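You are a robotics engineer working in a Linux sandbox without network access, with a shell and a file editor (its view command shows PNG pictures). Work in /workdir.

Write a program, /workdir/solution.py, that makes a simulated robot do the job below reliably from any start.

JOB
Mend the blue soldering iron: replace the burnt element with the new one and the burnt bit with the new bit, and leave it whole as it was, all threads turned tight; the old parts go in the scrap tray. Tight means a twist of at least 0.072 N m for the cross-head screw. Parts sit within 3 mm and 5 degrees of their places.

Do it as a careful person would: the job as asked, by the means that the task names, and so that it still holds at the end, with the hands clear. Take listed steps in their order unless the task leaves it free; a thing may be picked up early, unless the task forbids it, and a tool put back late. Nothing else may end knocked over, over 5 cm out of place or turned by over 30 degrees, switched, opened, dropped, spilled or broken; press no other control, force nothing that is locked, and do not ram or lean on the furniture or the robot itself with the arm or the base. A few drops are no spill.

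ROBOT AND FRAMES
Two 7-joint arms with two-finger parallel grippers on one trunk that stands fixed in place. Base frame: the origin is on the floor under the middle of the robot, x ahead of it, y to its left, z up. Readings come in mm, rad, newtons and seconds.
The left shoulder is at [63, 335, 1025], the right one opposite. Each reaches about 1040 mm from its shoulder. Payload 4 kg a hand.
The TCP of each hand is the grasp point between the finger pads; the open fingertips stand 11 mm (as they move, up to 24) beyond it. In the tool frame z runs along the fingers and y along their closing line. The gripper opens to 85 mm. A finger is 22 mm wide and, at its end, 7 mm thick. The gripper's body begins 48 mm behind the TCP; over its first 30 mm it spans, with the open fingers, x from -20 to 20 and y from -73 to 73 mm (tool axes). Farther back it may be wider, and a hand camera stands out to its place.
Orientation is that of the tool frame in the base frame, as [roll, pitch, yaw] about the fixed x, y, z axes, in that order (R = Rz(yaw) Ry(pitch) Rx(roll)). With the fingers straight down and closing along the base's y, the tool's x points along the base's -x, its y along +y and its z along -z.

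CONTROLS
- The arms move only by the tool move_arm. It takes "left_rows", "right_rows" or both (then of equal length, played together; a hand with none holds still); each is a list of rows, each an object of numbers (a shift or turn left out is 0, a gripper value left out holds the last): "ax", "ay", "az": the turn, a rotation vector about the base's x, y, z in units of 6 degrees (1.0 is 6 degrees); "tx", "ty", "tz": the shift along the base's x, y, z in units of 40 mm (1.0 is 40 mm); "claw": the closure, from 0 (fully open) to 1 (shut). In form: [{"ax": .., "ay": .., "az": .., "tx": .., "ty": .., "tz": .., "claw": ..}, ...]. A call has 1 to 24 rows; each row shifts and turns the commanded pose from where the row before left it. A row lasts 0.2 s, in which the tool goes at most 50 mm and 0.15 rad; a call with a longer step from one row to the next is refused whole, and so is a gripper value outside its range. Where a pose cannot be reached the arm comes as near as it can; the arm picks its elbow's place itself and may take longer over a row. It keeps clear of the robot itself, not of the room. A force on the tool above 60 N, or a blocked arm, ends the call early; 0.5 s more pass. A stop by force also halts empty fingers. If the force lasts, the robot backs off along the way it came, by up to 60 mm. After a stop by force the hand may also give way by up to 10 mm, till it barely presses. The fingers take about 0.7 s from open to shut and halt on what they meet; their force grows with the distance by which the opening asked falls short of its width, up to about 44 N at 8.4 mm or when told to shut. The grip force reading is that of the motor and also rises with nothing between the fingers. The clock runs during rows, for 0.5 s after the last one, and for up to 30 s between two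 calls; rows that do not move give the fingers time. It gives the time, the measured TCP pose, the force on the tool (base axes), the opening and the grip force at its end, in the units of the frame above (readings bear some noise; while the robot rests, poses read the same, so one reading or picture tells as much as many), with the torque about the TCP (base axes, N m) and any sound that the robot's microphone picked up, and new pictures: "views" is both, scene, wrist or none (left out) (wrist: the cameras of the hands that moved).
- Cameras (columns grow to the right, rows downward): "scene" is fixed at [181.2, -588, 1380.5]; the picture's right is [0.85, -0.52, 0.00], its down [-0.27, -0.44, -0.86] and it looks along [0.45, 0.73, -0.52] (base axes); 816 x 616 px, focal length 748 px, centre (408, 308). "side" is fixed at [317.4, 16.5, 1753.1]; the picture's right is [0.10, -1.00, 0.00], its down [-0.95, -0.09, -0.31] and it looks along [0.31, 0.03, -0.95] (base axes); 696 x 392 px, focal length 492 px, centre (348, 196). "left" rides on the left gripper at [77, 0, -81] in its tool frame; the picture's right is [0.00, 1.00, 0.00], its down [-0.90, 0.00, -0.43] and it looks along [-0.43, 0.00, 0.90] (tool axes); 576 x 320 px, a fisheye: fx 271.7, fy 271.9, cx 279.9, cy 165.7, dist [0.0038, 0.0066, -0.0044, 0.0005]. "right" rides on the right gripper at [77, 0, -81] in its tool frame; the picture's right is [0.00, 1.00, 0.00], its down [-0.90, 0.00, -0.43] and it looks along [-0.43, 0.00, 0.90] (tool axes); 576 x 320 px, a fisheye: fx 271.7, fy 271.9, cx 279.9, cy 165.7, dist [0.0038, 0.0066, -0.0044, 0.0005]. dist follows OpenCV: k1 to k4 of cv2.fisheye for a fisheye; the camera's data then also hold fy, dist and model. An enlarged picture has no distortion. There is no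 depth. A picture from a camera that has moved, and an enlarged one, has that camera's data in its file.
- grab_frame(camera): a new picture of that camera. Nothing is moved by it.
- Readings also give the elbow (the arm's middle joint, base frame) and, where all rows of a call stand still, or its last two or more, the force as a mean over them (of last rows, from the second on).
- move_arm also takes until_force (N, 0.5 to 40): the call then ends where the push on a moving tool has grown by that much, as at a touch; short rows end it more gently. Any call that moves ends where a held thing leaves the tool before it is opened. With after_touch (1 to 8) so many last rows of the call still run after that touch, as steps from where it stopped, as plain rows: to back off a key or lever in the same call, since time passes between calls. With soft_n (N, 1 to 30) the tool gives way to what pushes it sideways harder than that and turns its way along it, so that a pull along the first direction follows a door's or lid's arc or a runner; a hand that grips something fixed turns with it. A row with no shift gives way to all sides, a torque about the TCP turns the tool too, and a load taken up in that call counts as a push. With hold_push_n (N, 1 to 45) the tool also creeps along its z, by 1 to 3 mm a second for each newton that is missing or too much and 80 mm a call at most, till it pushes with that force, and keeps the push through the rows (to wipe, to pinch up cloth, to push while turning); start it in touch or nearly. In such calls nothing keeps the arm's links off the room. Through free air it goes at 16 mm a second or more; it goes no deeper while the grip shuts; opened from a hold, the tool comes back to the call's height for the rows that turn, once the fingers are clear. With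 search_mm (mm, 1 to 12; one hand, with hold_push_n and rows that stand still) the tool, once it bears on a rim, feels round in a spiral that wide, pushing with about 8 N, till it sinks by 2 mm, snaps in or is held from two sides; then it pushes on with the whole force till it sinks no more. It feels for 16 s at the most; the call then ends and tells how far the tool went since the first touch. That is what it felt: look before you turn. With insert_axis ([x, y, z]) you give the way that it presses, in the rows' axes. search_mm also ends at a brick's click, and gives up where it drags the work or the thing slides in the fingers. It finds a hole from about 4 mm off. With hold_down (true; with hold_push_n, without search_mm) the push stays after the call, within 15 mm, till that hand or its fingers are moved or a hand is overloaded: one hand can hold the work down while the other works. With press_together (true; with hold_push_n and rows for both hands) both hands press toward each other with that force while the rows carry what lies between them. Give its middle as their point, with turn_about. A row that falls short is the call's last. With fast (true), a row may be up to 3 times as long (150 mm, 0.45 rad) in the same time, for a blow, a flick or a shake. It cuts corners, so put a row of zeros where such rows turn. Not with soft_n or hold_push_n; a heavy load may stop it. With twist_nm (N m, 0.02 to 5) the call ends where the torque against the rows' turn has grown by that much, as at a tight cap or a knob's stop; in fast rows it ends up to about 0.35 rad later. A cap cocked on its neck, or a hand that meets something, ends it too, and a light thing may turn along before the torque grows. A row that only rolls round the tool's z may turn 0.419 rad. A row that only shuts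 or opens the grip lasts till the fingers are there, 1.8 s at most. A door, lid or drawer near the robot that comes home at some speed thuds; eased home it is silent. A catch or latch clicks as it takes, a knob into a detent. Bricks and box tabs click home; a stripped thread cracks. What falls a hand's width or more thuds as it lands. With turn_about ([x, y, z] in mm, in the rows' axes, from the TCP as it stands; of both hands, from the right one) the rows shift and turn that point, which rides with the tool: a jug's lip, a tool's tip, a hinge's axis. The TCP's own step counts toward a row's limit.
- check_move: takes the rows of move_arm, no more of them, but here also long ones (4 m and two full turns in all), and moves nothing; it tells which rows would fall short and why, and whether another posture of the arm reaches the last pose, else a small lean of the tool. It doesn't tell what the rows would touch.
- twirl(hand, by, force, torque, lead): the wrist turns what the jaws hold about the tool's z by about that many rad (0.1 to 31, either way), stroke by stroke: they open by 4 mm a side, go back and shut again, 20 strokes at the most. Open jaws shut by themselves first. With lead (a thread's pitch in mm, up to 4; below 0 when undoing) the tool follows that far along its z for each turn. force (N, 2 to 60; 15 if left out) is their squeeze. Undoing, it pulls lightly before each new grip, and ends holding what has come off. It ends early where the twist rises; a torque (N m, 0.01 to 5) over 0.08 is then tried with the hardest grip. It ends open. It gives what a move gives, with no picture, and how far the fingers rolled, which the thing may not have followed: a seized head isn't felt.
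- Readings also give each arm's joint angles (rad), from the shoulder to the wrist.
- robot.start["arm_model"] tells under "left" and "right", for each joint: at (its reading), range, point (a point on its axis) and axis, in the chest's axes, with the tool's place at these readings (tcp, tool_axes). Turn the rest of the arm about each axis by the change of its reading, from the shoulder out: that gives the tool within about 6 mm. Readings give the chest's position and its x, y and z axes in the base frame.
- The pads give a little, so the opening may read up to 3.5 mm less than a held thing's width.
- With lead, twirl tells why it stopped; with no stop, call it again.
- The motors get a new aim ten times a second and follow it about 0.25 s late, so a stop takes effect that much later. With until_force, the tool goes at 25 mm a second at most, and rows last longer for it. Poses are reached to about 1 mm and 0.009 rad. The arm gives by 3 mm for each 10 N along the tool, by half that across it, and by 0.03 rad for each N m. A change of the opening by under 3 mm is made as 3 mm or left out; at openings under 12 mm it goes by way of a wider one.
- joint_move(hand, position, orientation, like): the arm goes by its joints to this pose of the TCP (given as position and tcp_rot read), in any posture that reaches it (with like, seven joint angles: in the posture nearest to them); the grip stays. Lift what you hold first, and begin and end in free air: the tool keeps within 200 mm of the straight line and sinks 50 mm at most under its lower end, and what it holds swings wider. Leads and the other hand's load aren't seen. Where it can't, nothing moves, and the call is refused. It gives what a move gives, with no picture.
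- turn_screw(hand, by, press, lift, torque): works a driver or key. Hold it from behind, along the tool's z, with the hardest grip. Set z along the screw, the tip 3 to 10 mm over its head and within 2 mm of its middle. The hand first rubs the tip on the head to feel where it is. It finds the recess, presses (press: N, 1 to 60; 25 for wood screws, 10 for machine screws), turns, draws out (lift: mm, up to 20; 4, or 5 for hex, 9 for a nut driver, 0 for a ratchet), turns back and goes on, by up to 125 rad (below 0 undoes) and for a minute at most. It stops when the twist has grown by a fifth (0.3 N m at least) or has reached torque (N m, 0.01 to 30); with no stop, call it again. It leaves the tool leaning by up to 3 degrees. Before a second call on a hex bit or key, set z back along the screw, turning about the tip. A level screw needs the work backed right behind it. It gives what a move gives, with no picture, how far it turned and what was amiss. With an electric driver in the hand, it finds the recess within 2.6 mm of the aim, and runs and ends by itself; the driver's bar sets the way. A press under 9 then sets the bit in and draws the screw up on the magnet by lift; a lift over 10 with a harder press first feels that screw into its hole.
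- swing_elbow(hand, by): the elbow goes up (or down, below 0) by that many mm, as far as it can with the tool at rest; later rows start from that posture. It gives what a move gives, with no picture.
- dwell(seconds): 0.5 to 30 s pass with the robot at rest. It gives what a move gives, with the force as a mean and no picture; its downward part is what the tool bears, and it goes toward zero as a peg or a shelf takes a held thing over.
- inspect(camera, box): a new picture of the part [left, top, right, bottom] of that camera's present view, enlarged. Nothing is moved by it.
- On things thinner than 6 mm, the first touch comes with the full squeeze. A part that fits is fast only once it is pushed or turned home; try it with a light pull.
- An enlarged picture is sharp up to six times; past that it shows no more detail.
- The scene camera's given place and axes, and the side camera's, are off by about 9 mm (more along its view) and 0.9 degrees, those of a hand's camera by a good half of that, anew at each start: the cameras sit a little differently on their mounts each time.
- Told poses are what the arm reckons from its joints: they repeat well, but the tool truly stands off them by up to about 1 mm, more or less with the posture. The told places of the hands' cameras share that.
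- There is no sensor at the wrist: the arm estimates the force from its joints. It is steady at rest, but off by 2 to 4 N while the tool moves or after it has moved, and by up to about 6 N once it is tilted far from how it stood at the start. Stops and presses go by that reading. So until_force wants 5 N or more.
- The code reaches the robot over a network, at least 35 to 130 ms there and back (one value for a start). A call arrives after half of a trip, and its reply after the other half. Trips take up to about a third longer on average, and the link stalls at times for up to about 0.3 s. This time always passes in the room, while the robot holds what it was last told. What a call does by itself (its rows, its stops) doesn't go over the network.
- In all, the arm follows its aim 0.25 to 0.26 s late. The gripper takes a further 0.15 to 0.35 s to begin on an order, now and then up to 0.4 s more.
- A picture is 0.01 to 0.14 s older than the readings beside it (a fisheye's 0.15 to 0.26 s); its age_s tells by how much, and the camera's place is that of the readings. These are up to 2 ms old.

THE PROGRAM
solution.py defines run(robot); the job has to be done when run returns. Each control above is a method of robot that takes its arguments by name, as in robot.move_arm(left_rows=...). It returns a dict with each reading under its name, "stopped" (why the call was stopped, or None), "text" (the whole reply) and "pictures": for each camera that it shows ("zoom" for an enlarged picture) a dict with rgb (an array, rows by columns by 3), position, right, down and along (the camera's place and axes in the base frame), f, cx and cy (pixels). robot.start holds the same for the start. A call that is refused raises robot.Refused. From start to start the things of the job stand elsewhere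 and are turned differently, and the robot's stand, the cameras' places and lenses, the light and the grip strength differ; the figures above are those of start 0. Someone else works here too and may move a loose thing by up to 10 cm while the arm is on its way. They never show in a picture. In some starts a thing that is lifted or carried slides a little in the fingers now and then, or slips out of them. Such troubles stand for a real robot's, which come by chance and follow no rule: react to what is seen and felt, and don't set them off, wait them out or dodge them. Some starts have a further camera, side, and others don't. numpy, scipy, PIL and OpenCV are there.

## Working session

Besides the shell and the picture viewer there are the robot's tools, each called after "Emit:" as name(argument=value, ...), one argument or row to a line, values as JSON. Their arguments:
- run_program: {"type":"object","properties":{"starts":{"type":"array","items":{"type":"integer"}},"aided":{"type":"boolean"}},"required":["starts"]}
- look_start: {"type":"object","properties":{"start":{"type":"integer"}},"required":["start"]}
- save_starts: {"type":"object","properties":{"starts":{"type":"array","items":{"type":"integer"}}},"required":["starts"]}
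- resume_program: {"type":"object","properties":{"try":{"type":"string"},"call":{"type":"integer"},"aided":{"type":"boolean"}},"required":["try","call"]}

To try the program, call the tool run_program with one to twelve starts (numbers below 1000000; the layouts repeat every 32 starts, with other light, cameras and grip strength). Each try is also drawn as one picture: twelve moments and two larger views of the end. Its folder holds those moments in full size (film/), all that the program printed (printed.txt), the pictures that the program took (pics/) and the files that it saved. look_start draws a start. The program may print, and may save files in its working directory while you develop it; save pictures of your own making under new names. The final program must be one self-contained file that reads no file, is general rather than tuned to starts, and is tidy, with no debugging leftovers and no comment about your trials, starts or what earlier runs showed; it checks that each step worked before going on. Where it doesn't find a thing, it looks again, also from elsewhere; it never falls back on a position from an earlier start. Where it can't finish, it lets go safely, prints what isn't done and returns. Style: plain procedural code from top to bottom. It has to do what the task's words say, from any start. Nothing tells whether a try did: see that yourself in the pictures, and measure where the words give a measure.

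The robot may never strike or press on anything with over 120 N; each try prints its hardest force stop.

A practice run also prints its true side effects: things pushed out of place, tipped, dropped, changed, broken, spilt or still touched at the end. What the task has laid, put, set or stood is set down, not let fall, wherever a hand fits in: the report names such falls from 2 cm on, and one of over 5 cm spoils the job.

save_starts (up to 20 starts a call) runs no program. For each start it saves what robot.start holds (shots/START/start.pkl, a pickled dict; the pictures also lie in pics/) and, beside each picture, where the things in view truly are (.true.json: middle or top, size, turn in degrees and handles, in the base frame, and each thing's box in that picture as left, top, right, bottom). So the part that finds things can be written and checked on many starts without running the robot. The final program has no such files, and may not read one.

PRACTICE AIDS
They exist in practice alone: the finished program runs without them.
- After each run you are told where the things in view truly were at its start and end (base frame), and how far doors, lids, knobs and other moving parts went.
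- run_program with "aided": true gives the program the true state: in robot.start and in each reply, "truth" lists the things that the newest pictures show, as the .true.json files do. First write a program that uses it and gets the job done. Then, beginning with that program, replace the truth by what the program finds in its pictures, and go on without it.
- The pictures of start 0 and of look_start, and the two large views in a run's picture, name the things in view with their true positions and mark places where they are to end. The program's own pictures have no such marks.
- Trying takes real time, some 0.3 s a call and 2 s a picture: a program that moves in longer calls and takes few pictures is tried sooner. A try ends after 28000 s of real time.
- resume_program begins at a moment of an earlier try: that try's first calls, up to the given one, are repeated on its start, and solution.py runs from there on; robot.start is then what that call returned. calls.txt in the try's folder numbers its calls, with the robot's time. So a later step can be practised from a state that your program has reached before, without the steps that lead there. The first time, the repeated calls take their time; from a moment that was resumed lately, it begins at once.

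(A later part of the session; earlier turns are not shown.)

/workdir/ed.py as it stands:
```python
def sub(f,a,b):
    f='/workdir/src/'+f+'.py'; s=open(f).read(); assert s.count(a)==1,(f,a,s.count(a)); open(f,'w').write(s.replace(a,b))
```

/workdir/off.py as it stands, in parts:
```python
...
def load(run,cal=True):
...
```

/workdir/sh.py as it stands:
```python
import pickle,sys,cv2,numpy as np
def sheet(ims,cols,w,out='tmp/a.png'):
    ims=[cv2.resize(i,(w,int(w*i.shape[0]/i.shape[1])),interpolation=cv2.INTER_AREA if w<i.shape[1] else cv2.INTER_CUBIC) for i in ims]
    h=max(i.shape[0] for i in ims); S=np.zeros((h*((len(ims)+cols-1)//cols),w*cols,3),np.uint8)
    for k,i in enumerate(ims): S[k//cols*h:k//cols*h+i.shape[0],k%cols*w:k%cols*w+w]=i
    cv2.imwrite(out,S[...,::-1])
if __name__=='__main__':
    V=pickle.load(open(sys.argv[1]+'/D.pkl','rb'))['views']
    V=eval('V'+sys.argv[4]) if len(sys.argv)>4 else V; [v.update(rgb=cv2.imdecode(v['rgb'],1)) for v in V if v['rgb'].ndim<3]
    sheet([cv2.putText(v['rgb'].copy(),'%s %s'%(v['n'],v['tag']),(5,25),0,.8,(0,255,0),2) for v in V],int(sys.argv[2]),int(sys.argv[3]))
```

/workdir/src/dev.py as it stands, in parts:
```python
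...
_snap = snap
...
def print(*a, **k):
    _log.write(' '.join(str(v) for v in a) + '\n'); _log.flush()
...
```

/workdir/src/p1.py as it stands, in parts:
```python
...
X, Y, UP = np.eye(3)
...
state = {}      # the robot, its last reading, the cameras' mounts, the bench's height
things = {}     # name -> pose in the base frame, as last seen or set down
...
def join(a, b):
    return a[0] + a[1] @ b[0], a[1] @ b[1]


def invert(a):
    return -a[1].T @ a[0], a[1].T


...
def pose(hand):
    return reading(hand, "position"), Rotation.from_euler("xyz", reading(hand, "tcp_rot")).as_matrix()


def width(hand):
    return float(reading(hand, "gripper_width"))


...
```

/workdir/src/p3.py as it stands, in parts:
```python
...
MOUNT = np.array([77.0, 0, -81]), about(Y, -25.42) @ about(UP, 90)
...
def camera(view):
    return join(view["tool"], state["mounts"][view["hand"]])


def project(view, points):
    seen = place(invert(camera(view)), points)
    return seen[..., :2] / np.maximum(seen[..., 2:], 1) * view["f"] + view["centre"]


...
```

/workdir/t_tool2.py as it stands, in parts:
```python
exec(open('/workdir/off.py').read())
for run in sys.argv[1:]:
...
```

```bash
cd /workdir && python - <<'EOF'
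from ed import sub
sub('p3','''    axes = Rotation.from_matrix(np.array([picture[k] for k in ("right", "down", "along")]).T).as_matrix()
    return {"hand": hand, "tool": join((np.array(picture["position"]), axes), invert(MOUNT)), "opening": width(hand),
            "f": picture["f"], "centre": np.array([picture["cx"], picture["cy"]]) - 0.5, "rgb": picture["rgb"]}
''','''    return {"hand": hand, "tool": pose(hand), "opening": width(hand), "rgb": picture["rgb"],
            "f": picture["f"], "centre": np.array([picture["cx"], picture["cy"]]) - 0.5}
''')
sub('p7','''    tool = view["tool"] if view["hand"] == hand else pose(hand)
''','''    tool = pose(hand)
''')
sub('dev','''    v = _snap(hand, box)
''','''    before = state['now']['time_s']
    v = _snap(hand, box)
    if state['now']['time_s'] == before and not state.get('warned'): print('INSPECT HAS NO READINGS'); state['warned'] = 1
''')
EOF
cat > t_stand.py <<'EOF'
exec(open('/workdir/off.py').read())
V,D=load('027_start0',False); things.update(D['things']); I=things['iron']
ims=[]
for v in V:
    u=project(v,I[0]-UP*100)
    if not(60<u[0]<520 and 60<u[1]<520): continue
    d=np.linalg.norm(camera(v)[0]-I[0]+UP*100); h=int(v['f']*110/d)
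    im=cv2.warpAffine(v['rgb'],np.array([[260/h,0,260-u[0]*260/h],[0,260/h,260-u[1]*260/h]]),(520,520),flags=cv2.INTER_CUBIC)
    for x in range(-60,61,20):
        for y in range(-60,61,20):
            p=(project(v,I[0]+(x,y,-142+6))-u)*260/h+260
            cv2.circle(im,tuple(int(a) for a in p),2,(255,0,0) if x==60 else (0,0,255) if y==60 else (0,255,0),-1)
    ims.append(cv2.putText(im,'%d'%v['n'],(5,25),0,.8,(0,255,0),2))
print(len(ims)); sheet(ims[:8],4,400,'tmp/a.png')
EOF
python t_stand.py
```

```text
9
```

```bash
cd /workdir && ls && wc -l src/*.py && cat mk.sh && cat src/p1.py
```

```text
cal0.py
cal1.py
cal2.py
dims.py
e.py
ed.py
kin.py
lg.sh
lib0.py
mk.sh
off.py
pics
runs
sh.py
shots
solution.py
src
start0
t1.py
t2.py
t_absent.py
t_aim.py
t_aim2.py
t_balls.py
t_hand.py
t_reach.py
t_ref.py
t_refit.py
t_search.py
t_st.py
t_stand.py
t_tip.py
t_tool.py
t_tool2.py
t_way.py
th.py
tmp
tools_sheet.py
vf.py
vis0.py
  143 src/dev.py
  363 src/p1.py
   56 src/p2.py
   36 src/p3.py
  223 src/p4.py
   60 src/p5.py
  155 src/p6.py
  198 src/p7.py
  179 src/p8.py
   95 src/p9.py
 1508 total
#!/bin/bash
# usage: mk.sh LAST "SKIP" "RESUME"
cd /workdir
cat src/p[1-9].py src/dev.py > solution.py
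echo "LAST=${1:-99}; SKIP=[${2}]; RESUME=${3:-None}" >> solution.py
python -c "import ast;ast.parse(open('/workdir/solution.py').read())" && wc -l solution.py
"""Mend the soldering iron: change its element and its bit.

Lengths are in mm. A pose is a pair (position, rotation matrix). The frame of a
round part has its origin at the part's foot and its z along the part's axis.
"""
import contextlib
import functools
import itertools
import time

import cv2
import numpy as np
from scipy.optimize import least_squares
from scipy.spatial.transform import Rotation

X, Y, UP = np.eye(3)
HANDS = ("left", "right")
SIDE = {"left": 1, "right": -1}

state = {}      # the robot, its last reading, the cameras' mounts, the bench's height
things = {}     # name -> pose in the base frame, as last seen or set down
hosts = {}      # name -> the thing that it sits on or in
held = {}       # hand -> (name, pose in the tool frame)


class Failed(Exception):
    """A step did not work."""


class NoWay(Failed):
    """An arm cannot get to a place."""


class Dropped(Failed):
    """A thing has left the fingers; the arguments are its name and the place."""


def kind_of(name):
    return name.split()[-1]


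def other_hand(hand):
    return HANDS[hand == "left"]


# ---------------------------------------------------------------- geometry

def unit(v):
    return v / np.linalg.norm(v, axis=-1, keepdims=True)


def turn(vector):
    return Rotation.from_rotvec(vector).as_matrix()


def turn_between(a, b):
    return Rotation.from_matrix(b @ np.swapaxes(a, -1, -2)).as_rotvec()


def about(axis, degrees):
    return turn(axis * np.radians(degrees))


def heading(degrees):
    return about(UP, degrees) @ X


def bearing(v):
    return np.degrees(np.arctan2(v[1], v[0]))


def join(a, b):
    return a[0] + a[1] @ b[0], a[1] @ b[1]


def invert(a):
    return -a[1].T @ a[0], a[1].T


def place(frame, points):
    return np.asarray(points, float) @ frame[1].T + frame[0]


def shifted(frame, shift):
    return frame[0] + shift, frame[1]


def backed(tool, distance):
    return shifted(tool, -distance * tool[1][:, 2])


def spun(frame, degrees):
    return frame[0], frame[1] @ about(UP, degrees)


def close(a, b, distance, degrees):
    return np.linalg.norm(a[0] - b[0]) < distance and np.linalg.norm(turn_between(a[1], b[1])) < np.radians(degrees)


def tool_axes(side, tilt):
    """The tool leans by tilt from straight down, its wrist toward the bearing side, its camera on top."""
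    return about(UP, side) @ about(Y, tilt + 180)


# ---------------------------------------------------------------- readings and plain moves

def call(name, **args):
    reply = getattr(state["robot"], name)(**args)
    if "left_position" in reply:
        state["now"] = reply
    return reply


def reading(hand, name):
    return np.array(state["now"][hand + "_" + name], float)


def pose(hand):
    return reading(hand, "position"), Rotation.from_euler("xyz", reading(hand, "tcp_rot")).as_matrix()


def width(hand):
    return float(reading(hand, "gripper_width"))


def fingertip(opening):
    """How far the fingertips stand beyond the TCP."""
    return np.sqrt(57.5 ** 2 - (opening / 2 - 5.7) ** 2) - 33


def row(shift=(0, 0, 0), spin=(0, 0, 0)):
    values = np.r_[np.asarray(shift) / 40, np.degrees(spin) / 6]
    return dict(zip(("tx", "ty", "tz", "ax", "ay", "az"), values.tolist()))


def check_grip(hand, stopped=None):
    if hand in held and "left the tool" in (stopped or ""):
        set_fingers(hand, 0)
    if hand in held and width(hand) < THICKNESS[kind_of(held[hand][0])] / 2:
        name, grasp = held.pop(hand)
        raise Dropped(name, join(pose(hand), grasp)[0])


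def play(hand, rows, **how):
    """Run rows; tell why they were stopped, if they were."""
    for first in range(0, len(rows), 24):
        stopped = call("move_arm", **{hand + "_rows": rows[first:first + 24]}, **how)["stopped"]
        check_grip(hand, stopped)
        if stopped:
            return stopped
    return None


def shift_by(hand, shift, step=30, **how):
    count = int(np.linalg.norm(shift) / step) + 1
    return play(hand, [row(np.asarray(shift) / count)] * count, **how)


def move_to(hand, goal, step=30, **how):
    start = pose(hand)
    shift, spin = goal[0] - start[0], turn_between(start[1], goal[1])
    count = int(max(np.linalg.norm(shift) / step, np.linalg.norm(spin) / 0.14)) + 1
    return play(hand, [row(shift / count, spin / count)] * count, **how)


def settle(hand, point, goal, within=0.5, tries=4):
    """Nudge the tool until a point of the tool frame is at the goal."""
    for _ in range(tries):
        miss = goal - place(pose(hand), point)
        if np.linalg.norm(miss) < within:
            break
        shift_by(hand, 0.85 * miss)


def set_fingers(hand, opening):
    call("move_arm", **{hand + "_rows": [{"claw": float(np.clip(1 - opening / 85, 0, 1))}]})


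# ---------------------------------------------------------------- the arm's model

def chain(hand, angles):
    """Tool poses, joint points and joint axes for many sets of joint angles."""
    model = state["arms"][hand]
    axes = np.tile(np.array(state["now"]["chest axes"]).T, (len(angles), 1, 1))
    origin = np.tile(state["now"]["chest position"], (len(angles), 1))
    points, hinges = [], []
    for k in range(7):
        point, hinge = np.array(model["point"][k]), unit(np.array(model["axis"][k]))
        points.append(axes @ point + origin)
        hinges.append(axes @ hinge)
        axes = axes @ turn(np.outer(angles[:, k] - model["at"][k], hinge))
        origin = points[-1] - axes @ point
    return (axes @ model["tcp"] + origin, axes @ np.array(model["tool_axes"]).T,
            np.stack(points, 1), np.stack(hinges, 1))


def solve_joints(hand, angles, position, axes, rounds):
    """Damped inverse kinematics; gives the angles, the miss in mm and the nearness to a singular posture."""
    low, high = np.array(state["arms"][hand]["range"]).T
    for _ in range(rounds):
        at, facing, points, hinges = chain(hand, angles)
        miss = np.hstack([(position - at) / 300, turn_between(facing, axes)])
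        rates = np.concatenate([np.cross(hinges, at[:, None] - points) / 300, hinges], 2)
        gram = np.swapaxes(rates, 1, 2) @ rates
        step = (rates @ np.linalg.solve(gram + 1e-3 * np.eye(6), miss[..., None]))[..., 0]
        step /= np.maximum(1, np.abs(step).max(1, keepdims=True) / 0.5)
        angles = np.clip(angles + step, low + 0.06, high - 0.06)
    return angles, 300 * np.linalg.norm(miss, axis=1), np.sqrt(np.abs(np.linalg.eigvalsh(gram)[:, 0]))


def arm_balls(hand, angles, opening):
    """Balls that cover the hand and the forearm: their middles and radii."""
    at, facing, points, _ = chain(hand, angles)
    tip, half = fingertip(opening), opening / 2
    balls = [(77, 0, -100, 25), (50, 0, -125, 25), (0, 0, -70, 25)]
    balls += [(0, 0, z, 40) for z in (-120, -155, -195, -235, -275)] + [(0, 0, -310, 58)]
    for s in (-1, 1):
        balls += [(-43, 9 * s, -92, 12), (-43, 9 * s, -110, 12), (56, 27 * s, -154, 22)]
        balls += [(x, s * (half + y), tip - z, 0) for x in (-11, 11) for y, z in ((0, 0), (7, 0), (10, 18), (16, 38))]
        balls += [(0, s * (half + 12), tip - 55, 17), (0, s * (half / 3 + 40), -63, 21)]
    balls = np.array(balls)
    middles = at[:, None] + balls[:, :3] @ np.swapaxes(facing, 1, 2)
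    forearm = [points[:, 5] + (points[:, 3] - points[:, 5]) * f for f in (0.2, 0.4, 0.6, 0.8, 1)]
    return np.concatenate([middles, np.stack(forearm, 1)], 1), np.r_[balls[:, 3], [55] * 5]


def gaps(middles, radii, skip=()):
    """The room that each ball has from the bench and from the known things on it."""
    room = middles[..., 2] - state["bench"]
    for name, frame in things.items():
        if name in skip:
            continue
        for a, b, radius, top in BULK[kind_of(name)]:
            a, b = place(frame, [a, b])
            run = (b - a)[:2]
            off = middles[..., :2] - a[:2]
            off = off - np.clip(off @ run / (run @ run + 1e-9), 0, 1)[..., None] * run
            out, over = np.linalg.norm(off, axis=-1) - radius, middles[..., 2] - max(a[2], b[2]) - top
            room = np.minimum(room, np.hypot(np.maximum(out, 0), np.maximum(over, 0))
                              + np.minimum(np.maximum(out, over), 0))
    return room - radii


def load_balls(hand, angles):
    """Balls that cover what the hand holds."""
    if hand not in held:
        return np.empty((len(angles), 0, 3)), np.empty(0)
    name, grasp = held[hand]
    at, facing, _, _ = chain(hand, angles)
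    balls = np.array([(*end, radius) for a, b, radius, _ in BULK[kind_of(name)] for end in np.linspace(a, b, 5)])
    return at[:, None] + place(grasp, balls[:, :3]) @ np.swapaxes(facing, 1, 2), balls[:, 3]


def clearance(hand, angles, opening, skip=(), loaded=False):
    """The least room of the arm, and if loaded of what it holds, in each posture."""
    middles, radii = arm_balls(hand, angles, opening)
    room = (gaps(middles, radii, skip) - np.minimum(radii, 30) / 3).min(1)
    middles, radii = middles[:, radii > 20], radii[radii > 20]
    if loaded and hand in held:
        load = load_balls(hand, angles)
        room = np.minimum(room, gaps(*load, skip).min(1))
        middles, radii = np.concatenate([middles, load[0]], 1), np.r_[radii, load[1]]
    other = other_hand(hand)
    posture = reading(other, "joint angles")[None]
    for theirs, their_radii in (arm_balls(other, posture, width(other)), load_balls(other, posture)):
        apart = np.linalg.norm(middles[:, :, None] - theirs[0], axis=-1) - radii[:, None] - their_radii
        room = np.minimum(room, apart.min((1, 2), initial=1e3) - 10)
    return room


def rate_routes(hand, routes, opening, skip=()):
    """For each route, a list of tool poses: its cost and the best posture to begin it in."""
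    here = reading(hand, "joint angles")
    seeds = [here] + [[here[0] / 2, 0.6, 0, 1.5, roll, pitch, spin] for roll, pitch in ((0, 1), (0, -0.6), (1.5, 1), (-1.5, 1))
                      for spin in (-2, 0, 2)]
    positions = np.repeat([[p for p, _ in route] for route in routes], len(seeds), 0)
    axes = np.repeat([[a for _, a in route] for route in routes], len(seeds), 0)
    low, high = np.array(state["arms"][hand]["range"]).T
    first = angles = solve_joints(hand, np.tile(seeds, (len(routes), 1)), positions[:, 0], axes[:, 0], 20)[0]
    worst = np.zeros(len(angles))
    for k in range(positions.shape[1]):
        angles, miss, ease = solve_joints(hand, angles, positions[:, k], axes[:, k], 5)
        margin = np.minimum(angles - low, high - angles).min(1)
        room = clearance(hand, angles, opening, skip)
        worst = np.maximum(worst, 10 * np.maximum(miss - 0.5, 0) + 20 * np.maximum(0.3 - margin, 0)
                           + 60 * np.maximum(0.12 - ease, 0) + 10 * np.maximum(0.5 - room, 0)
                           + 0.15 * np.maximum(12 - room, 0) + np.maximum(np.abs(angles[:, 2]) - 0.8, 0))
    cost = (worst + 0.3 * np.abs(first - here).max(1)).reshape(len(routes), -1)
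    return cost.min(1), first.reshape(len(routes), -1, 7)[np.arange(len(routes)), cost.argmin(1)]


def ways_between(hand, ends, attempt):
    """Ways from one posture to another, as lists of postures: the straight one, raised ones, then random ones."""
    if attempt < 2:
        yield ends
    dice = np.random.default_rng(attempt)
    raised = (100, 0), (160, 0), (220, 0), (290, 0), (290, 80), (360, 60), (360, 160)
    detours = [(count, height, back, 0) for height, back in raised[2 * max(attempt - 1, 0):] for count in (2, 4)]
    for count, height, back, scatter in detours + [(4, *dice.uniform((150, 0), (400, 180)), 0.25) for _ in range(80)]:
        knots = np.linspace(*ends, count) + scatter * dice.normal(size=(count, 7)) * np.r_[0.3, [1] * (count - 2), 0.3][:, None]
        at, facing, points, _ = chain(hand, knots)
        at += back * unit((points[:, 1] - at) * (1, 1, 0))
        at[:, 2] = np.maximum(at[:, 2], state["bench"] + height)
        yield np.vstack([ends[0], solve_joints(hand, knots, at, facing, 10)[0], ends[1]])


def plan_way(hand, goal, attempt):
    """Postures up to the goal on the first way that has enough room; near its ends less will do."""
    ends = np.array([reading(hand, "joint angles"), goal])
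    end_points, end_rooms = chain(hand, ends)[0], clearance(hand, ends, width(hand), loaded=True) - 2
    best = -np.inf, -np.inf, None
    for way in ways_between(hand, ends, attempt):
        postures = np.vstack([np.linspace(a, b, 25) for a, b in zip(way, way[1:])])
        rooms = clearance(hand, postures, width(hand), loaded=True)
        wanted = (end_rooms + 0.2 * np.linalg.norm(chain(hand, postures)[0][:, None] - end_points, axis=2)).min(1)
        best = max(best, ((rooms - np.minimum(wanted, 25)).min(), rooms.min(), way), key=lambda each: each[0])
        if best[0] >= 0:
            break
    _, room, way = best
    if room < min(*end_rooms, 3):
        return []
    stride = 1 / (1 + attempt % 2)
    return [angles for a, b in zip(way, way[1:])
            for angles in np.linspace(a, b, int(np.ceil(np.abs(b - a)[:6].max() / stride - 0.005)) + 1)[1:]]


def joint_step(hand, angles):
    """Go by the joints to a posture nearby; tell whether the arm got there."""
    at, facing, _, _ = chain(hand, angles[None])
    try:
        stopped = call("joint_move", hand=hand, position=at[0].tolist(), like=angles.tolist(),
                       orientation=Rotation.from_matrix(facing[0]).as_euler("xyz").tolist())["stopped"]
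    except state["robot"].Refused:
        return False
    check_grip(hand, stopped)
    return not stopped


def travel(hand, goal):
    """Go to a posture, on another way if need be; tell whether the arm got there."""
    for attempt in range(5):
        if np.abs(reading(hand, "joint angles") - goal).max() < 0.005:
            return True
        way = plan_way(hand, goal, attempt)
        if way and all(joint_step(hand, angles) for angles in way):
            return True
    return False


def begin_route(hand, routes, opening, skip=(), extra=0):
    """Choose the best of the routes, go to its first pose and give its number."""
    costs, postures = rate_routes(hand, routes, opening, skip)
    for best in np.argsort(costs + extra)[:3]:
        if costs[best] < 12 and travel(hand, postures[best]):
            return best
    raise NoWay("the %s hand finds no way to get there" % hand)


def park(hand):
    if np.linalg.norm(pose(hand)[0] - (380, 430 * SIDE[hand], state["bench"] + 380)) < 20:
        return
    begin_route(hand, [[(np.array([380, 430 * SIDE[hand], state["bench"] + 380]), tool_axes(side, 10))]
                       for side in (120, 180, 240)], width(hand))
```

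View /workdir/tmp/a.png

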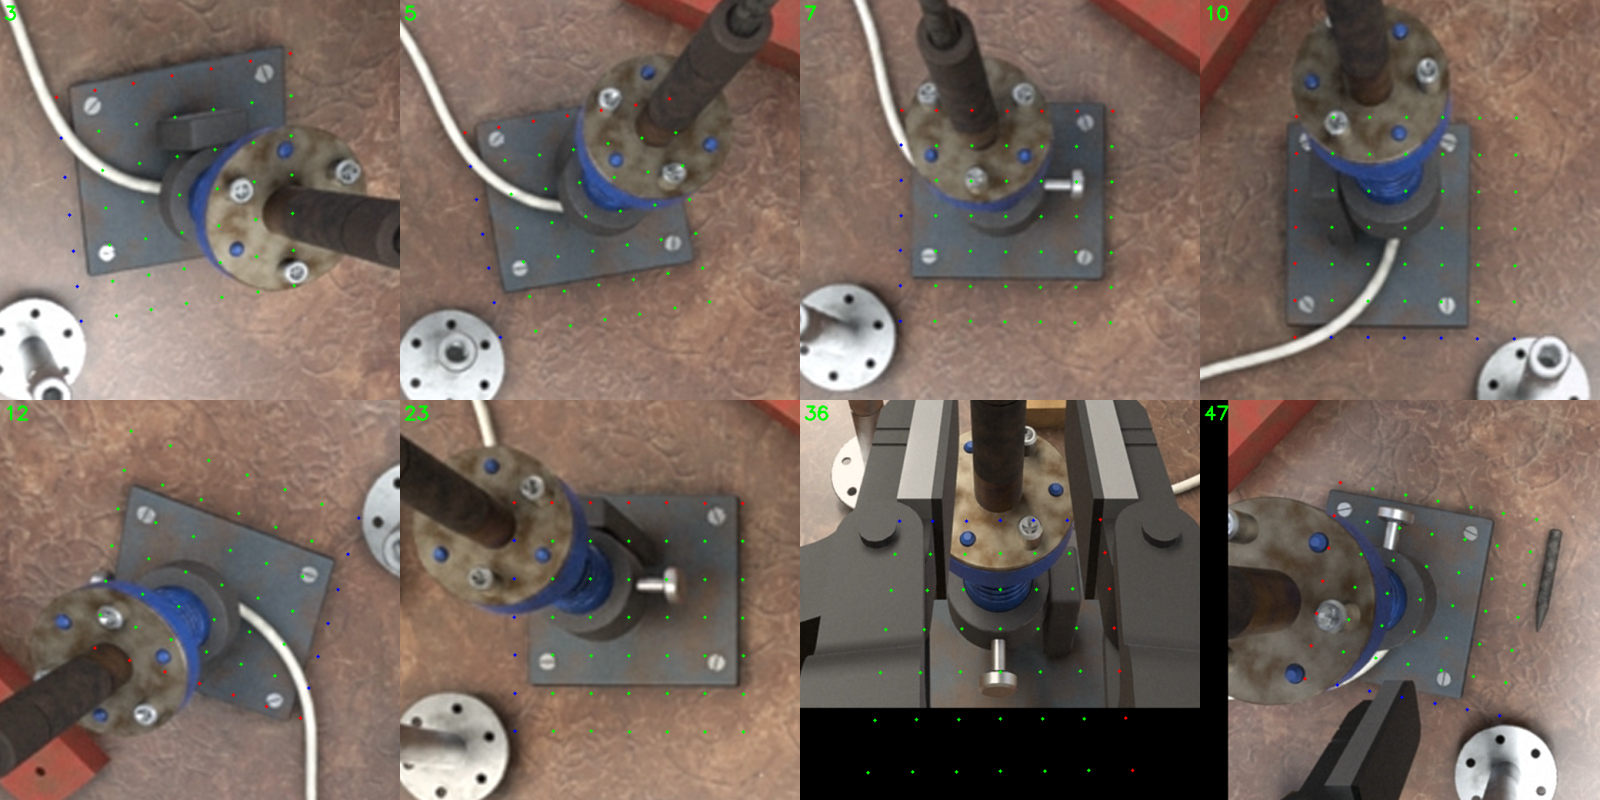

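```bash
cd /workdir && cat src/p2.py src/p3.py src/p4.py src/p5.py
```

```text
# ---------------------------------------------------------------- the things' shapes

def rectangle(length, breadth, z, corner=0):
    x, y = length / 2, breadth / 2
    return ([((corner - x, s * y, z), (x - corner, s * y, z)) for s in (-1, 1)]
            + [((s * x, corner - y, z), (s * x, y - corner, z)) for s in (-1, 1)])


def ring(z, radius, bearings):
    return [(*(22 * heading(b))[:2], z, radius) for b in bearings]


# Colours as log(red / green), log(green / blue) and how far they may be off.
COLOURS = {"yellow": (0.21, 1.04, 0.5), "red": (0.7, 0.24, 0.33), "wood": (0.25, 0.45, 0.2), "orange": (0.42, 0.35, 0.2),
           "grey": (0.04, 0.06, 0.15)}
# profile: the round wall as (z, radius); rims: circles as (x, y, z, radius); edges: straight lines;
# spot: a point near its middle; size: how far it reaches from there; grain: the size of its telling features;
# rests: ways to rest on the bench as (tilt, height of the spot, colour of the spot).
SHAPES = {
    "screw": {"profile": [(0, 2.5), (9.5, 2.5), (9.5, 4.5), (19, 4.5)], "rims": [(0, 0, 19, 3.7), (0, 0, 9.5, 4.5)],
              "spot": (0, 0, 14), "size": 15, "grain": 1.5, "rests": [(180, 5, None), (90, 4.5, "grey")]},
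    "bit": {"profile": [(0, 4), (46.5, 4), (62, 0.8)], "rims": [(0, 0, 0, 4)],
            "spot": (0, 0, 50), "size": 45, "grain": 2.5, "rests": [(90, 4, "grey")]},
    "element": {"profile": [(0, 6), (11, 6), (11, 30), (12.5, 30), (12.5, 9.15), (99, 9.15)],
                "rims": [(0, 0, 12.5, 30), (0, 0, 11, 30), (0, 0, 12.5, 9.15), (0, 0, 99, 9.15), (0, 0, 99, 4.4)]
                + ring(12.5, 2.9, range(0, 360, 60)),
                "spot": (0, 0, 50), "size": 55, "grain": 4.5, "rests": [(0, 50, None), (103.5, 20, "grey")]},
    "driver": {"profile": [(1, 7), (4, 12.5), (7, 15.3), (11, 16.3), (50, 16.3), (62, 15.3), (79, 12.4), (85, 12), (94.5, 13.1),
                           (97.5, 12.7), (100.5, 11.5), (103.1, 8), (104, 3), (188.5, 3), (188.5, 2.55), (200.5, 2.55), (204, 0.9)],
               "rims": [(0, 0, 16, 16.3), (0, 0, 79, 12.4), (0, 0, 101, 11), (0, 0, 188.5, 3), (0, 0, 204, 0.9)],
               "spot": (0, 0, 92), "size": 112, "grain": 5, "rests": [(91.8, 13, "orange")]},
    "iron": {"profile": [(-14, 30), (-2, 30)], "rims": [(0, 0, -2, 30), (0, 0, -14, 30)],
             "spot": (0, 0, 0), "size": 40, "grain": 5, "rests": [(0, 142, None)]},
    "tray": {"edges": rectangle(160, 120, 25, 10), "spot": (0, 0, 4), "size": 100, "grain": 6, "rests": [(0, 4, "yellow")]},
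    "rack": {"edges": rectangle(160, 50, 22), "rims": [(x, 0, 22, 2.7) for x in (-60, -30, 0)] + [(52, 0, 22, 7.1)],
             "spot": (15, 0, 22), "size": 90, "grain": 5, "rests": [(0, 22, "red")]},
    "spares": {"edges": rectangle(140, 50, 22), "rims": [(-30, 0, 22, 7.3), (45, 0, 22, 5)],
               "spot": (0, 0, 22), "size": 75, "grain": 5, "rests": [(0, 22, "wood")]},
    "pivot": {},
    "pad": {"edges": [((0, y, -15), (0, y, 15)) for y in (-2.5, 2.5)] + [((0, -2, z), (0, 2, z)) for z in (-17, 17)] * 2},
}
THICKNESS = {"screw": 9, "bit": 8, "element": 18, "driver": 26}
# Room that a thing takes up: walls from a to b in its frame, their half width and their height above the line.
BULK = {
    "screw": [((0, 0, 3), (0, 0, 15), 4.5, 4)],
    "bit": [((0, 0, 4), (0, 0, 58), 4, 4)],
    "element": [((0, 0, 9), (0, 0, 90), 9, 9), ((-21, 0, 11), (21, 0, 11), 9, 1), ((0, -21, 11), (0, 21, 11), 9, 1)],
    "driver": [((0, 0, 17), (0, 0, 87), 17, 17), ((0, 0, 100), (0, 0, 201), 3, 3)],
    "iron": [((0, 0, 0), (0, 0, 0), 30, 0), ((-10, 0, -60), (10, 0, -60), 48, 0)]
    + [((x, -300, 0), (x, 140, 0), 30, top) for x, top in ((255, -75), (290, 0), (330, 125))],      # with the leaflet behind it
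    "tray": [(a, b, 3, 28) for a, b in rectangle(154, 114, 0)],
    "rack": [((-60, 0, 0), (60, 0, 0), 28, 22)],
    "spares": [((-50, 0, 0), (50, 0, 0), 28, 22)],
}


# ---------------------------------------------------------------- pictures

MOUNT = np.array([77.0, 0, -81]), about(Y, -25.42) @ about(UP, 90)


def snap(hand, box):
    """An enlarged picture from a hand's camera, taken at rest."""
    time.sleep(0.3)
    picture = call("inspect", camera=hand, box=[int(v) for v in box])["pictures"]["zoom"]
    return {"hand": hand, "tool": pose(hand), "opening": width(hand), "rgb": picture["rgb"],
            "f": picture["f"], "centre": np.array([picture["cx"], picture["cy"]]) - 0.5}


def look(hand, point, reach):
    """A picture of all that lies within reach of a point."""
    seen = place(invert(join(pose(hand), state["mounts"][hand])), point)
    aside = np.hypot(*seen[:2]) + 1e-6
    middle = 272 * np.arctan2(aside, seen[2]) * seen[:2] / aside + (280, 166)
    half = np.clip(272 * reach / np.linalg.norm(seen), 27, 159)
    middle = np.clip(middle, (half + 90, half), (470 - half, 320 - half))
    return snap(hand, np.r_[middle - half, middle + half])


def camera(view):
    return join(view["tool"], state["mounts"][view["hand"]])


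def project(view, points):
    seen = place(invert(camera(view)), points)
    return seen[..., :2] / np.maximum(seen[..., 2:], 1) * view["f"] + view["centre"]


def rays(view, pixels):
    return np.concatenate([(pixels - view["centre"]) / view["f"], np.ones_like(pixels[..., :1])], -1) @ camera(view)[1].T


# ---------------------------------------------------------------- fitting shapes to pictures

@functools.lru_cache(None)
def sample_shape(kind, spacing):
    """Points and tangents on a shape's edges; heights, radii and slopes on its round wall."""
    shape = SHAPES[kind]
    points, tangents, wall = [np.empty((0, 3))], [np.empty((0, 3))], [np.empty((0, 3))]
    for x, y, z, radius in shape.get("rims", ()):
        angles = np.linspace(0, 2 * np.pi, int(6 * radius / spacing + 12 / max(spacing, 2)), endpoint=False)
        out = np.c_[np.cos(angles), np.sin(angles), 0 * angles]
        points.append(out * radius + (x, y, z))
        tangents.append(np.cross(UP, out))
    for a, b in np.array(shape.get("edges", ()), float):
        points.append(np.linspace(a, b, 2 * int(np.linalg.norm(b - a) / spacing) + 3)[1::2])
        tangents.append(unit(b - a) + 0 * points[-1])
    profile = np.array(shape.get("profile", ()), float)
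    for a, b in zip(profile, profile[1:]):
        if b[0] - a[0] > 2.5:
            steps = np.linspace(a, b, 2 * int((b[0] - a[0] + 4) / spacing) + 3)[1::2]
            wall.append(np.c_[steps, np.full(len(steps), (b[1] - a[1]) / (b[0] - a[0]))])
    return np.vstack(points), np.vstack(tangents), np.vstack(wall).T


def outline(view, kind, positions, axes, spacing):
    """For many poses of a shape: the points of its edges and silhouette, their pixels and the lines' normals there."""
    points, tangents, (z, radius, slope) = sample_shape(kind, spacing)
    eye = ((camera(view)[0] - positions)[:, None] @ axes)[:, 0]
    cosine = (radius - slope * (z - eye[:, 2:])) / np.hypot(eye[:, :1], eye[:, 1:2])
    points, tangents = [np.tile(points, (len(eye), 1, 1))], [np.tile(tangents, (len(eye), 1, 1))]
    for sign in (-1, 1):
        angle = np.arctan2(eye[:, 1:2], eye[:, :1]) + sign * np.arccos(np.clip(cosine, -1, 1))
        out = np.stack([np.cos(angle), np.sin(angle), 0 * angle], -1)
        points.append(out * radius[:, None] + z[:, None] * UP)
        tangents.append((out * slope[:, None] + UP) * (np.abs(cosine) < 0.9)[..., None])
    points = np.concatenate(points, 1) @ np.swapaxes(axes, 1, 2) + positions[:, None]
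    pixels = project(view, points)
    along = project(view, points + np.concatenate(tangents, 1) @ np.swapaxes(axes, 1, 2)) - pixels
    return points, pixels, along[..., ::-1] * (1, -1) / (np.linalg.norm(along, axis=-1, keepdims=True) + 1e-6)


def behind_fingers(view, points):
    start = place(invert(view["tool"]), points)
    way = state["mounts"][view["hand"]][0] - start
    tip, half = fingertip(view["opening"]), view["opening"] / 2
    hidden = np.zeros(points.shape[:-1], bool)
    for low, high in (((-11.6, half + 1, tip - 39), (11.6, half + 9, tip - 1)), ((-11.6, half + 8, tip - 39), (11.6, half + 17, tip - 7)),
                      ((-21, half + 1, -90), (21, 76, tip - 39)), ((-38, 0, -120), (38, 45, -55))):
        for mirror in ((1, 1, 1), (1, -1, 1)):
            cuts = (np.array([low, high])[:, None] * mirror - start.reshape(-1, 3)) / (way.reshape(-1, 3) + 1e-9)
            hidden |= (np.maximum(cuts.min(0).max(1), 0) < np.minimum(cuts.max(0).min(1), 1)).reshape(hidden.shape)
    return hidden


def behind_part(view, points, kind, frame):
    if kind in ("rack", "spares"):
        return (np.abs(place(invert(frame), points)) < (68, 24, 21.5)).all(1)
    if "profile" not in SHAPES[kind]:
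        return np.zeros(len(points), bool)
    z, radius = np.array(SHAPES[kind]["profile"], float).T
    start = place(invert(frame), points)
    way = place(invert(frame), camera(view)[0]) - start
    nearest = np.maximum(-(start * way)[:, :2].sum(1) / (way * way)[:, :2].sum(1), 0.003)
    shares = np.c_[(z - start[:, 2:]) / way[:, 2:], nearest]
    limit = np.c_[np.tile(radius, (len(points), 1)), np.interp(start[:, 2] + nearest * way[:, 2], z, radius, 0, 0)]
    out = np.linalg.norm(start[:, None, :2] + shares[..., None] * way[:, None, :2], axis=-1)
    return ((out < limit - 0.3) & (shares > 0.002) & (shares < 1)).any(1)


def sample(image, pixels):
    flat = np.resize(np.clip(pixels, -9, 9999).astype(np.float32), (pixels.size // 2000 + 1, 1000, 2))
    values = cv2.remap(image, flat, None, cv2.INTER_LINEAR).reshape(-1, image.shape[2])
    return values[:pixels.size // 2].reshape(pixels.shape[:-1] + image.shape[2:])


def doubled(normals):
    return np.stack([normals[..., 0] ** 2 - normals[..., 1] ** 2, 2 * normals[..., 0] * normals[..., 1]], -1)


def blurred(view, blur):
    return cv2.GaussianBlur(view["rgb"].astype(np.float32), (0, 0), float(np.clip(blur, 1, 15)))


def edge_map(view, blur):
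    """The direction of the picture's edges as a doubled angle, at a blur of so many pixels."""
    blur = 1.4 ** round(np.log(np.clip(blur, 1, 15)) / np.log(1.4))
    if blur not in view:
        gy, gx = np.gradient(np.sqrt(blurred(view, blur) + 10) * blur, axis=(0, 1))
        view[blur] = np.dstack([(gx * gx - gy * gy).sum(2), 2 * (gx * gy).sum(2)]) / ((gx * gx + gy * gy).sum(2, keepdims=True) + 0.5)
    return view[blur]


def carried(parts, frame):
    """The parts, moved as one body till the first has that pose."""
    return [(parts[0][0], frame)] + [(kind, join(frame, join(invert(parts[0][1]), own))) for kind, own in parts[1:]]


def fit(views, parts, spread, move):
    """Better a move of the parts, so that their outline lies on the edges in the views; gives what refine gives."""
    origin = parts[0][1]
    others = [(kind_of(name), frame) for name, frame in things.items()]
    others += [(kind_of(name), join(pose(hand), grasp)) for hand, (name, grasp) in held.items()]
    others = [(kind, frame) for kind, frame in others if all(kind != k or np.linalg.norm(frame[0] - f[0]) > 25 for k, f in parts)]
    for reach in np.geomspace(1.5, 0.35, 6):
        frame = join(origin, (move[:3], turn(move[3:])))
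        moved = carried(parts, frame)
        rates, offsets, weights, scales = [], [], [], []
        for view in views:
            lines = [outline(view, kind, f[0][None], f[1][None], 1.5) for kind, f in moved]
            points, pixels, normals = (np.vstack([line[k][0] for line in lines]) for k in range(3))
            shown = normals.any(1) & (pixels > 5).all(1) & (pixels < np.array(view["rgb"].shape[1::-1]) - 6).all(1)
            if parts[0][0] != "pad":
                shown &= ~behind_fingers(view, points)
            for kind, f in moved + others:
                shown &= ~behind_part(view, points, kind, f)
            points, pixels, normals = points[shown], pixels[shown], normals[shown]
            if len(points) < 8:
                continue
            eye, facing = camera(view)
            zoom = view["f"] / ((points - eye) @ facing[:, 2])
            push = np.c_[normals, -((pixels - view["centre"]) * normals).sum(1) / view["f"]] @ facing.T
            offset, weight = nearest_edges(view, pixels, normals, max(2, reach * zoom.mean()))
            rates.append(np.c_[push @ origin[1], np.cross(points - frame[0], push) @ origin[1]])
            offsets.append(offset / zoom)
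            weights.append(weight)
            scales.append(np.maximum(0.2, 0.8 / zoom))
        if not rates:
            return origin, 0
        rates, offsets, weights, scales = np.vstack(rates), np.hstack(offsets), np.hstack(weights), np.hstack(scales)
        step = np.zeros(6)
        for scale in np.geomspace(reach, reach / 4, 5):
            trust = weights / (1 + ((offsets - rates @ step) / np.maximum(scale, scales)) ** 2) ** 2 / (4 * scales) ** 2
            step = np.linalg.solve(rates.T @ (rates * trust[:, None]) + np.diag(spread ** -2), rates.T @ (trust * offsets) - move / spread ** 2)
        move = move + step
    agree = weights @ (np.abs(offsets - rates @ step) < 1.5 * scales)
    return join(origin, (move[:3], turn(move[3:]))), agree / max(len(weights) + 10, 0.25 * len(shown))


def nearest_edges(view, pixels, normals, reach):
    """How far the best edge lies from each pixel along its normal, and how clear it is."""
    image, edges = blurred(view, 1), edge_map(view, 1)
    steps = np.arange(-reach - 1, reach + 1.01, 0.5)
    across = pixels[:, None] + normals[:, None] * steps[:, None]
    cut = sum(sample(image, across + k * normals[:, None, ::-1] * (1, -1)) for k in (-1.5, 0, 1.5)) / 3
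    slope = np.linalg.norm(cut[:, 2:] - cut[:, :-2], axis=2) / np.sqrt(cut[:, 1:-1].mean(2) + 10)
    peak = (slope[:, 1:-1] >= slope[:, 2:]) & (slope[:, 1:-1] > slope[:, :-2])
    merit = np.sqrt(slope[:, 1:-1]) * peak * np.exp(-(steps[2:-2] / reach) ** 2)
    best, each = merit.argmax(1) + 1, np.arange(len(pixels))
    a, b, c = (slope[each, best + k] for k in (-1, 0, 1))
    offset = steps[best + 1] + np.clip(0.25 * (a - c) / np.minimum(a - 2 * b + c, -1e-6), -0.25, 0.25)
    straight = (unit(sample(edges, across[each, best + 1]) + 1e-9) * doubled(normals)).sum(1) > 0.7
    return offset, np.clip(b / 0.8, 0, 1) * peak.any(1) * straight


def rate_poses(views, parts, positions, axes, slack, spacing):
    """How well edges run along the parts' outlines, to within slack, for many poses of the first part."""
    score = np.zeros(len(positions))
    for view in views:
        seen = np.flatnonzero((np.abs(project(view, positions) - 288) < 288 + 1e9 * (len(positions) < 999)).all(1))
        for some in np.array_split(seen, len(seen) // 3000 + 1) if len(seen) else ():
            edges = edge_map(view, 0.6 * slack * view["f"] / np.linalg.norm(positions[seen[::50]] - camera(view)[0], axis=1).mean())
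            for kind, (offset, turned) in carried(parts, (np.zeros(3), np.eye(3))):
                _, pixels, normals = outline(view, kind, positions[some] + axes[some] @ offset, axes[some] @ turned, spacing)
                score[some] += (sample(edges, pixels) * doubled(normals)).sum((1, 2))
    return score


def refine(views, parts, spread):
    """Move parts as one body, by about spread (mm and degrees, in the first part's axes), onto the edges in the views.

    Gives the first part's pose and the share of the visible outline that lies on edges.
    """
    origin, dice = parts[0][1], np.random.default_rng(0)
    spread = np.maximum(spread, 1e-3) * np.repeat([1, np.pi / 180], 3)
    moves, stride = np.zeros((1, 6)), 1.0
    for slack in np.geomspace(max(spread[:3].max() / 2, 0.6), 0.5, 3):
        moves = np.vstack([moves, moves[dice.integers(len(moves), size=500)] + dice.normal(size=(500, 6)) * stride])
        shifts, turns = np.split(moves * spread, 2, 1)
        score = rate_poses(views, parts, place(origin, shifts), origin[1] @ turn(turns), slack, max(3, 2 * slack))
        moves = moves[np.argsort(0.01 * score.max() * (moves ** 2).sum(1) - score)[:15]]
        stride *= 0.4
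    return fit(views, parts, spread, moves[0] * spread)


def rate_colour(views, points, colour, blur):
    """Above 0 where the views mostly show that colour."""
    score = np.zeros(len(points))
    for view in views:
        rgb = sample(blurred(view, blur * view["f"] / np.linalg.norm(points - camera(view)[0], axis=1).mean()), project(view, points))
        off = np.linalg.norm(-np.diff(np.log(rgb + 5)) - COLOURS[colour][:2], axis=1) / COLOURS[colour][2]
        score += np.maximum(1 - off ** 2, -0.3) * (rgb.min(1) > 0) * ~behind_fingers(view, points)
    return score


def search(views, parts, middle, reach, twins=()):
    """Find parts, the first of which rests on the bench within reach (x, y) of middle; gives its pose and the fit's quality.

    twins are the places of other things of the same shape, which are passed over.
    """
    shape = SHAPES[parts[0][0]]
    spot, grain, found = np.array(shape["spot"], float), shape["grain"], [(None, 0)]
    for tilt, height, colour in shape["rests"]:
        grid = np.meshgrid(*[np.arange(m - r, m + r, grain) for m, r in zip(middle, reach)], [state["bench"] + height])
        anchors, yaws = np.stack(grid, -1).reshape(-1, 3), (0, 60)
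        for twin in twins:
            anchors = anchors[np.linalg.norm((anchors - twin)[:, :2], axis=1) > min(1.5 * shape["size"], 70)]
        if colour:
            score = rate_colour(views, anchors, colour, grain / 3)
            anchors = anchors[np.argsort(-score)[:min(3000, (score > 0).sum())]]
            yaws = np.arange(0, 360, 100 * grain / shape["size"])
        axes = np.tile([about(UP, yaw) @ about(Y, tilt) for yaw in yaws], (len(anchors), 1, 1))
        positions = np.repeat(anchors, len(yaws), 0) - axes @ spot
        keep = np.argsort(-rate_poses(views, parts, positions, axes, grain, 4 * grain))[:900]
        positions, axes = positions[keep], axes[keep]
        score = rate_poses(views, parts, positions, axes, 0.8 * grain, grain)
        for _ in range(min(6, len(score))):
            guess = positions[score.argmax()], axes[score.argmax()]
            score[np.linalg.norm(positions - guess[0], axis=1) + 30 * np.linalg.norm(axes - guess[1], axis=(1, 2)) < 5 * grain] = -1e9
            near = sorted(views, key=lambda view: np.abs(project(view, place(guess, spot)) - (288, 230)).max())[:3]
            lean, spin = 3 * (tilt % 180 > 0), 15 if "profile" in shape else 3
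            found.append(refine(near, carried(parts, guess), (grain / 1.5, grain / 1.5, 2, lean, lean, spin)))
    return max(found, key=lambda each: each[1])


# ---------------------------------------------------------------- calibrating the hands' cameras

def bench_matches(views):
    """Spots of the bench's grain that two views share, as (view, pixels, view, pixels)."""
    sift, found, pairs = cv2.SIFT_create(3000, contrastThreshold=0.005), [], []
    grid = np.dstack(np.meshgrid(np.arange(380, 880.0), np.arange(-650, 650.0), [state["bench"]]))
    for view in views:
        pixels = project(view, grid).astype(np.float32)
        flat = cv2.remap(cv2.cvtColor(view["rgb"], cv2.COLOR_RGB2GRAY), pixels, None, cv2.INTER_LINEAR)
        inside = (pixels > 5).all(2) & (pixels < (570, 350)).all(2)
        keys, marks = sift.detectAndCompute(flat, inside.astype(np.uint8))
        spots = np.array([key.pt for key in keys]).reshape(-1, 2)
        if len(spots) > 15:
            found.append((view, spots, marks, project(view, np.c_[spots, 0 * spots[:, 0]] + grid[0, 0])))
    for a, b in itertools.combinations(found, 2):
        near = (np.linalg.norm(a[1][:, None] - b[1], axis=2) < 60).astype(np.uint8)
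        same = [(m[0].queryIdx, m[0].trainIdx) for m in cv2.BFMatcher().knnMatch(a[2], b[2], 2, mask=near)
                if len(m) == 2 and m[0].distance < 0.7 * m[1].distance]
        if len(same) > 15:
            i, j = np.array(same).T
            good = cv2.findHomography(a[1][i], b[1][j], cv2.RANSAC, 1.0)[1].ravel() > 0
            if good.sum() > 15:
                pairs.append((a[0], a[3][i[good]], b[0], b[3][j[good]]))
    return pairs


def on_level(view, pixels, height):
    eye, ways = camera(view)[0], rays(view, pixels)
    return eye + ways * (height - eye[2]) / ways[..., 2:]


def find_pads(view):
    """Where the middle of the finger pads is seen, in the camera's axes, and where it is, in the tool's."""
    middle = np.array([11, 0, fingertip(view["opening"]) - 20.5])
    frame = join(view["tool"], (middle, np.eye(3)))
    parts = [("pad", shifted(frame, frame[1][:, 1] * s * (view["opening"] / 2 + 4.1))) for s in (-1, 1)]
    found, quality = refine([view], parts, (1.5, 1, 3, 0, 0, 0))
    return place(invert(camera(view)), frame[0] + found[0] - parts[0][1][0]), middle, quality


def calibrate(hand, views, pad_views):
    """Find how the camera sits on the hand, from the bench's grain and the finger pads; gives the bench's height."""
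    pairs, pads = bench_matches(views), []
    if len(pairs) < 3:
        raise Failed("the %s camera could not be calibrated" % hand)

    def misfit(x):
        mount = state["mounts"][hand] = MOUNT[0] + x[:3], about(x[3:6], 1) @ MOUNT[1]
        grain = [(on_level(a, p, x[6]) - on_level(b, q, x[6])).ravel() * (200 / (200 + len(p))) for a, p, b, q in pairs]
        fingers = [np.tile(place(mount, seen) - middle, 100) for seen, middle, quality in pads if quality > 0.35]
        return np.concatenate(grain + fingers + [x[:3] / 3])

    x = np.r_[np.zeros(6), state["bench"]]
    for _ in range(3):
        x = least_squares(misfit, x, loss="soft_l1", f_scale=0.5).x
        misfit(x)
        pads[:] = [find_pads(view) for view in pad_views]
    return x[6]
```

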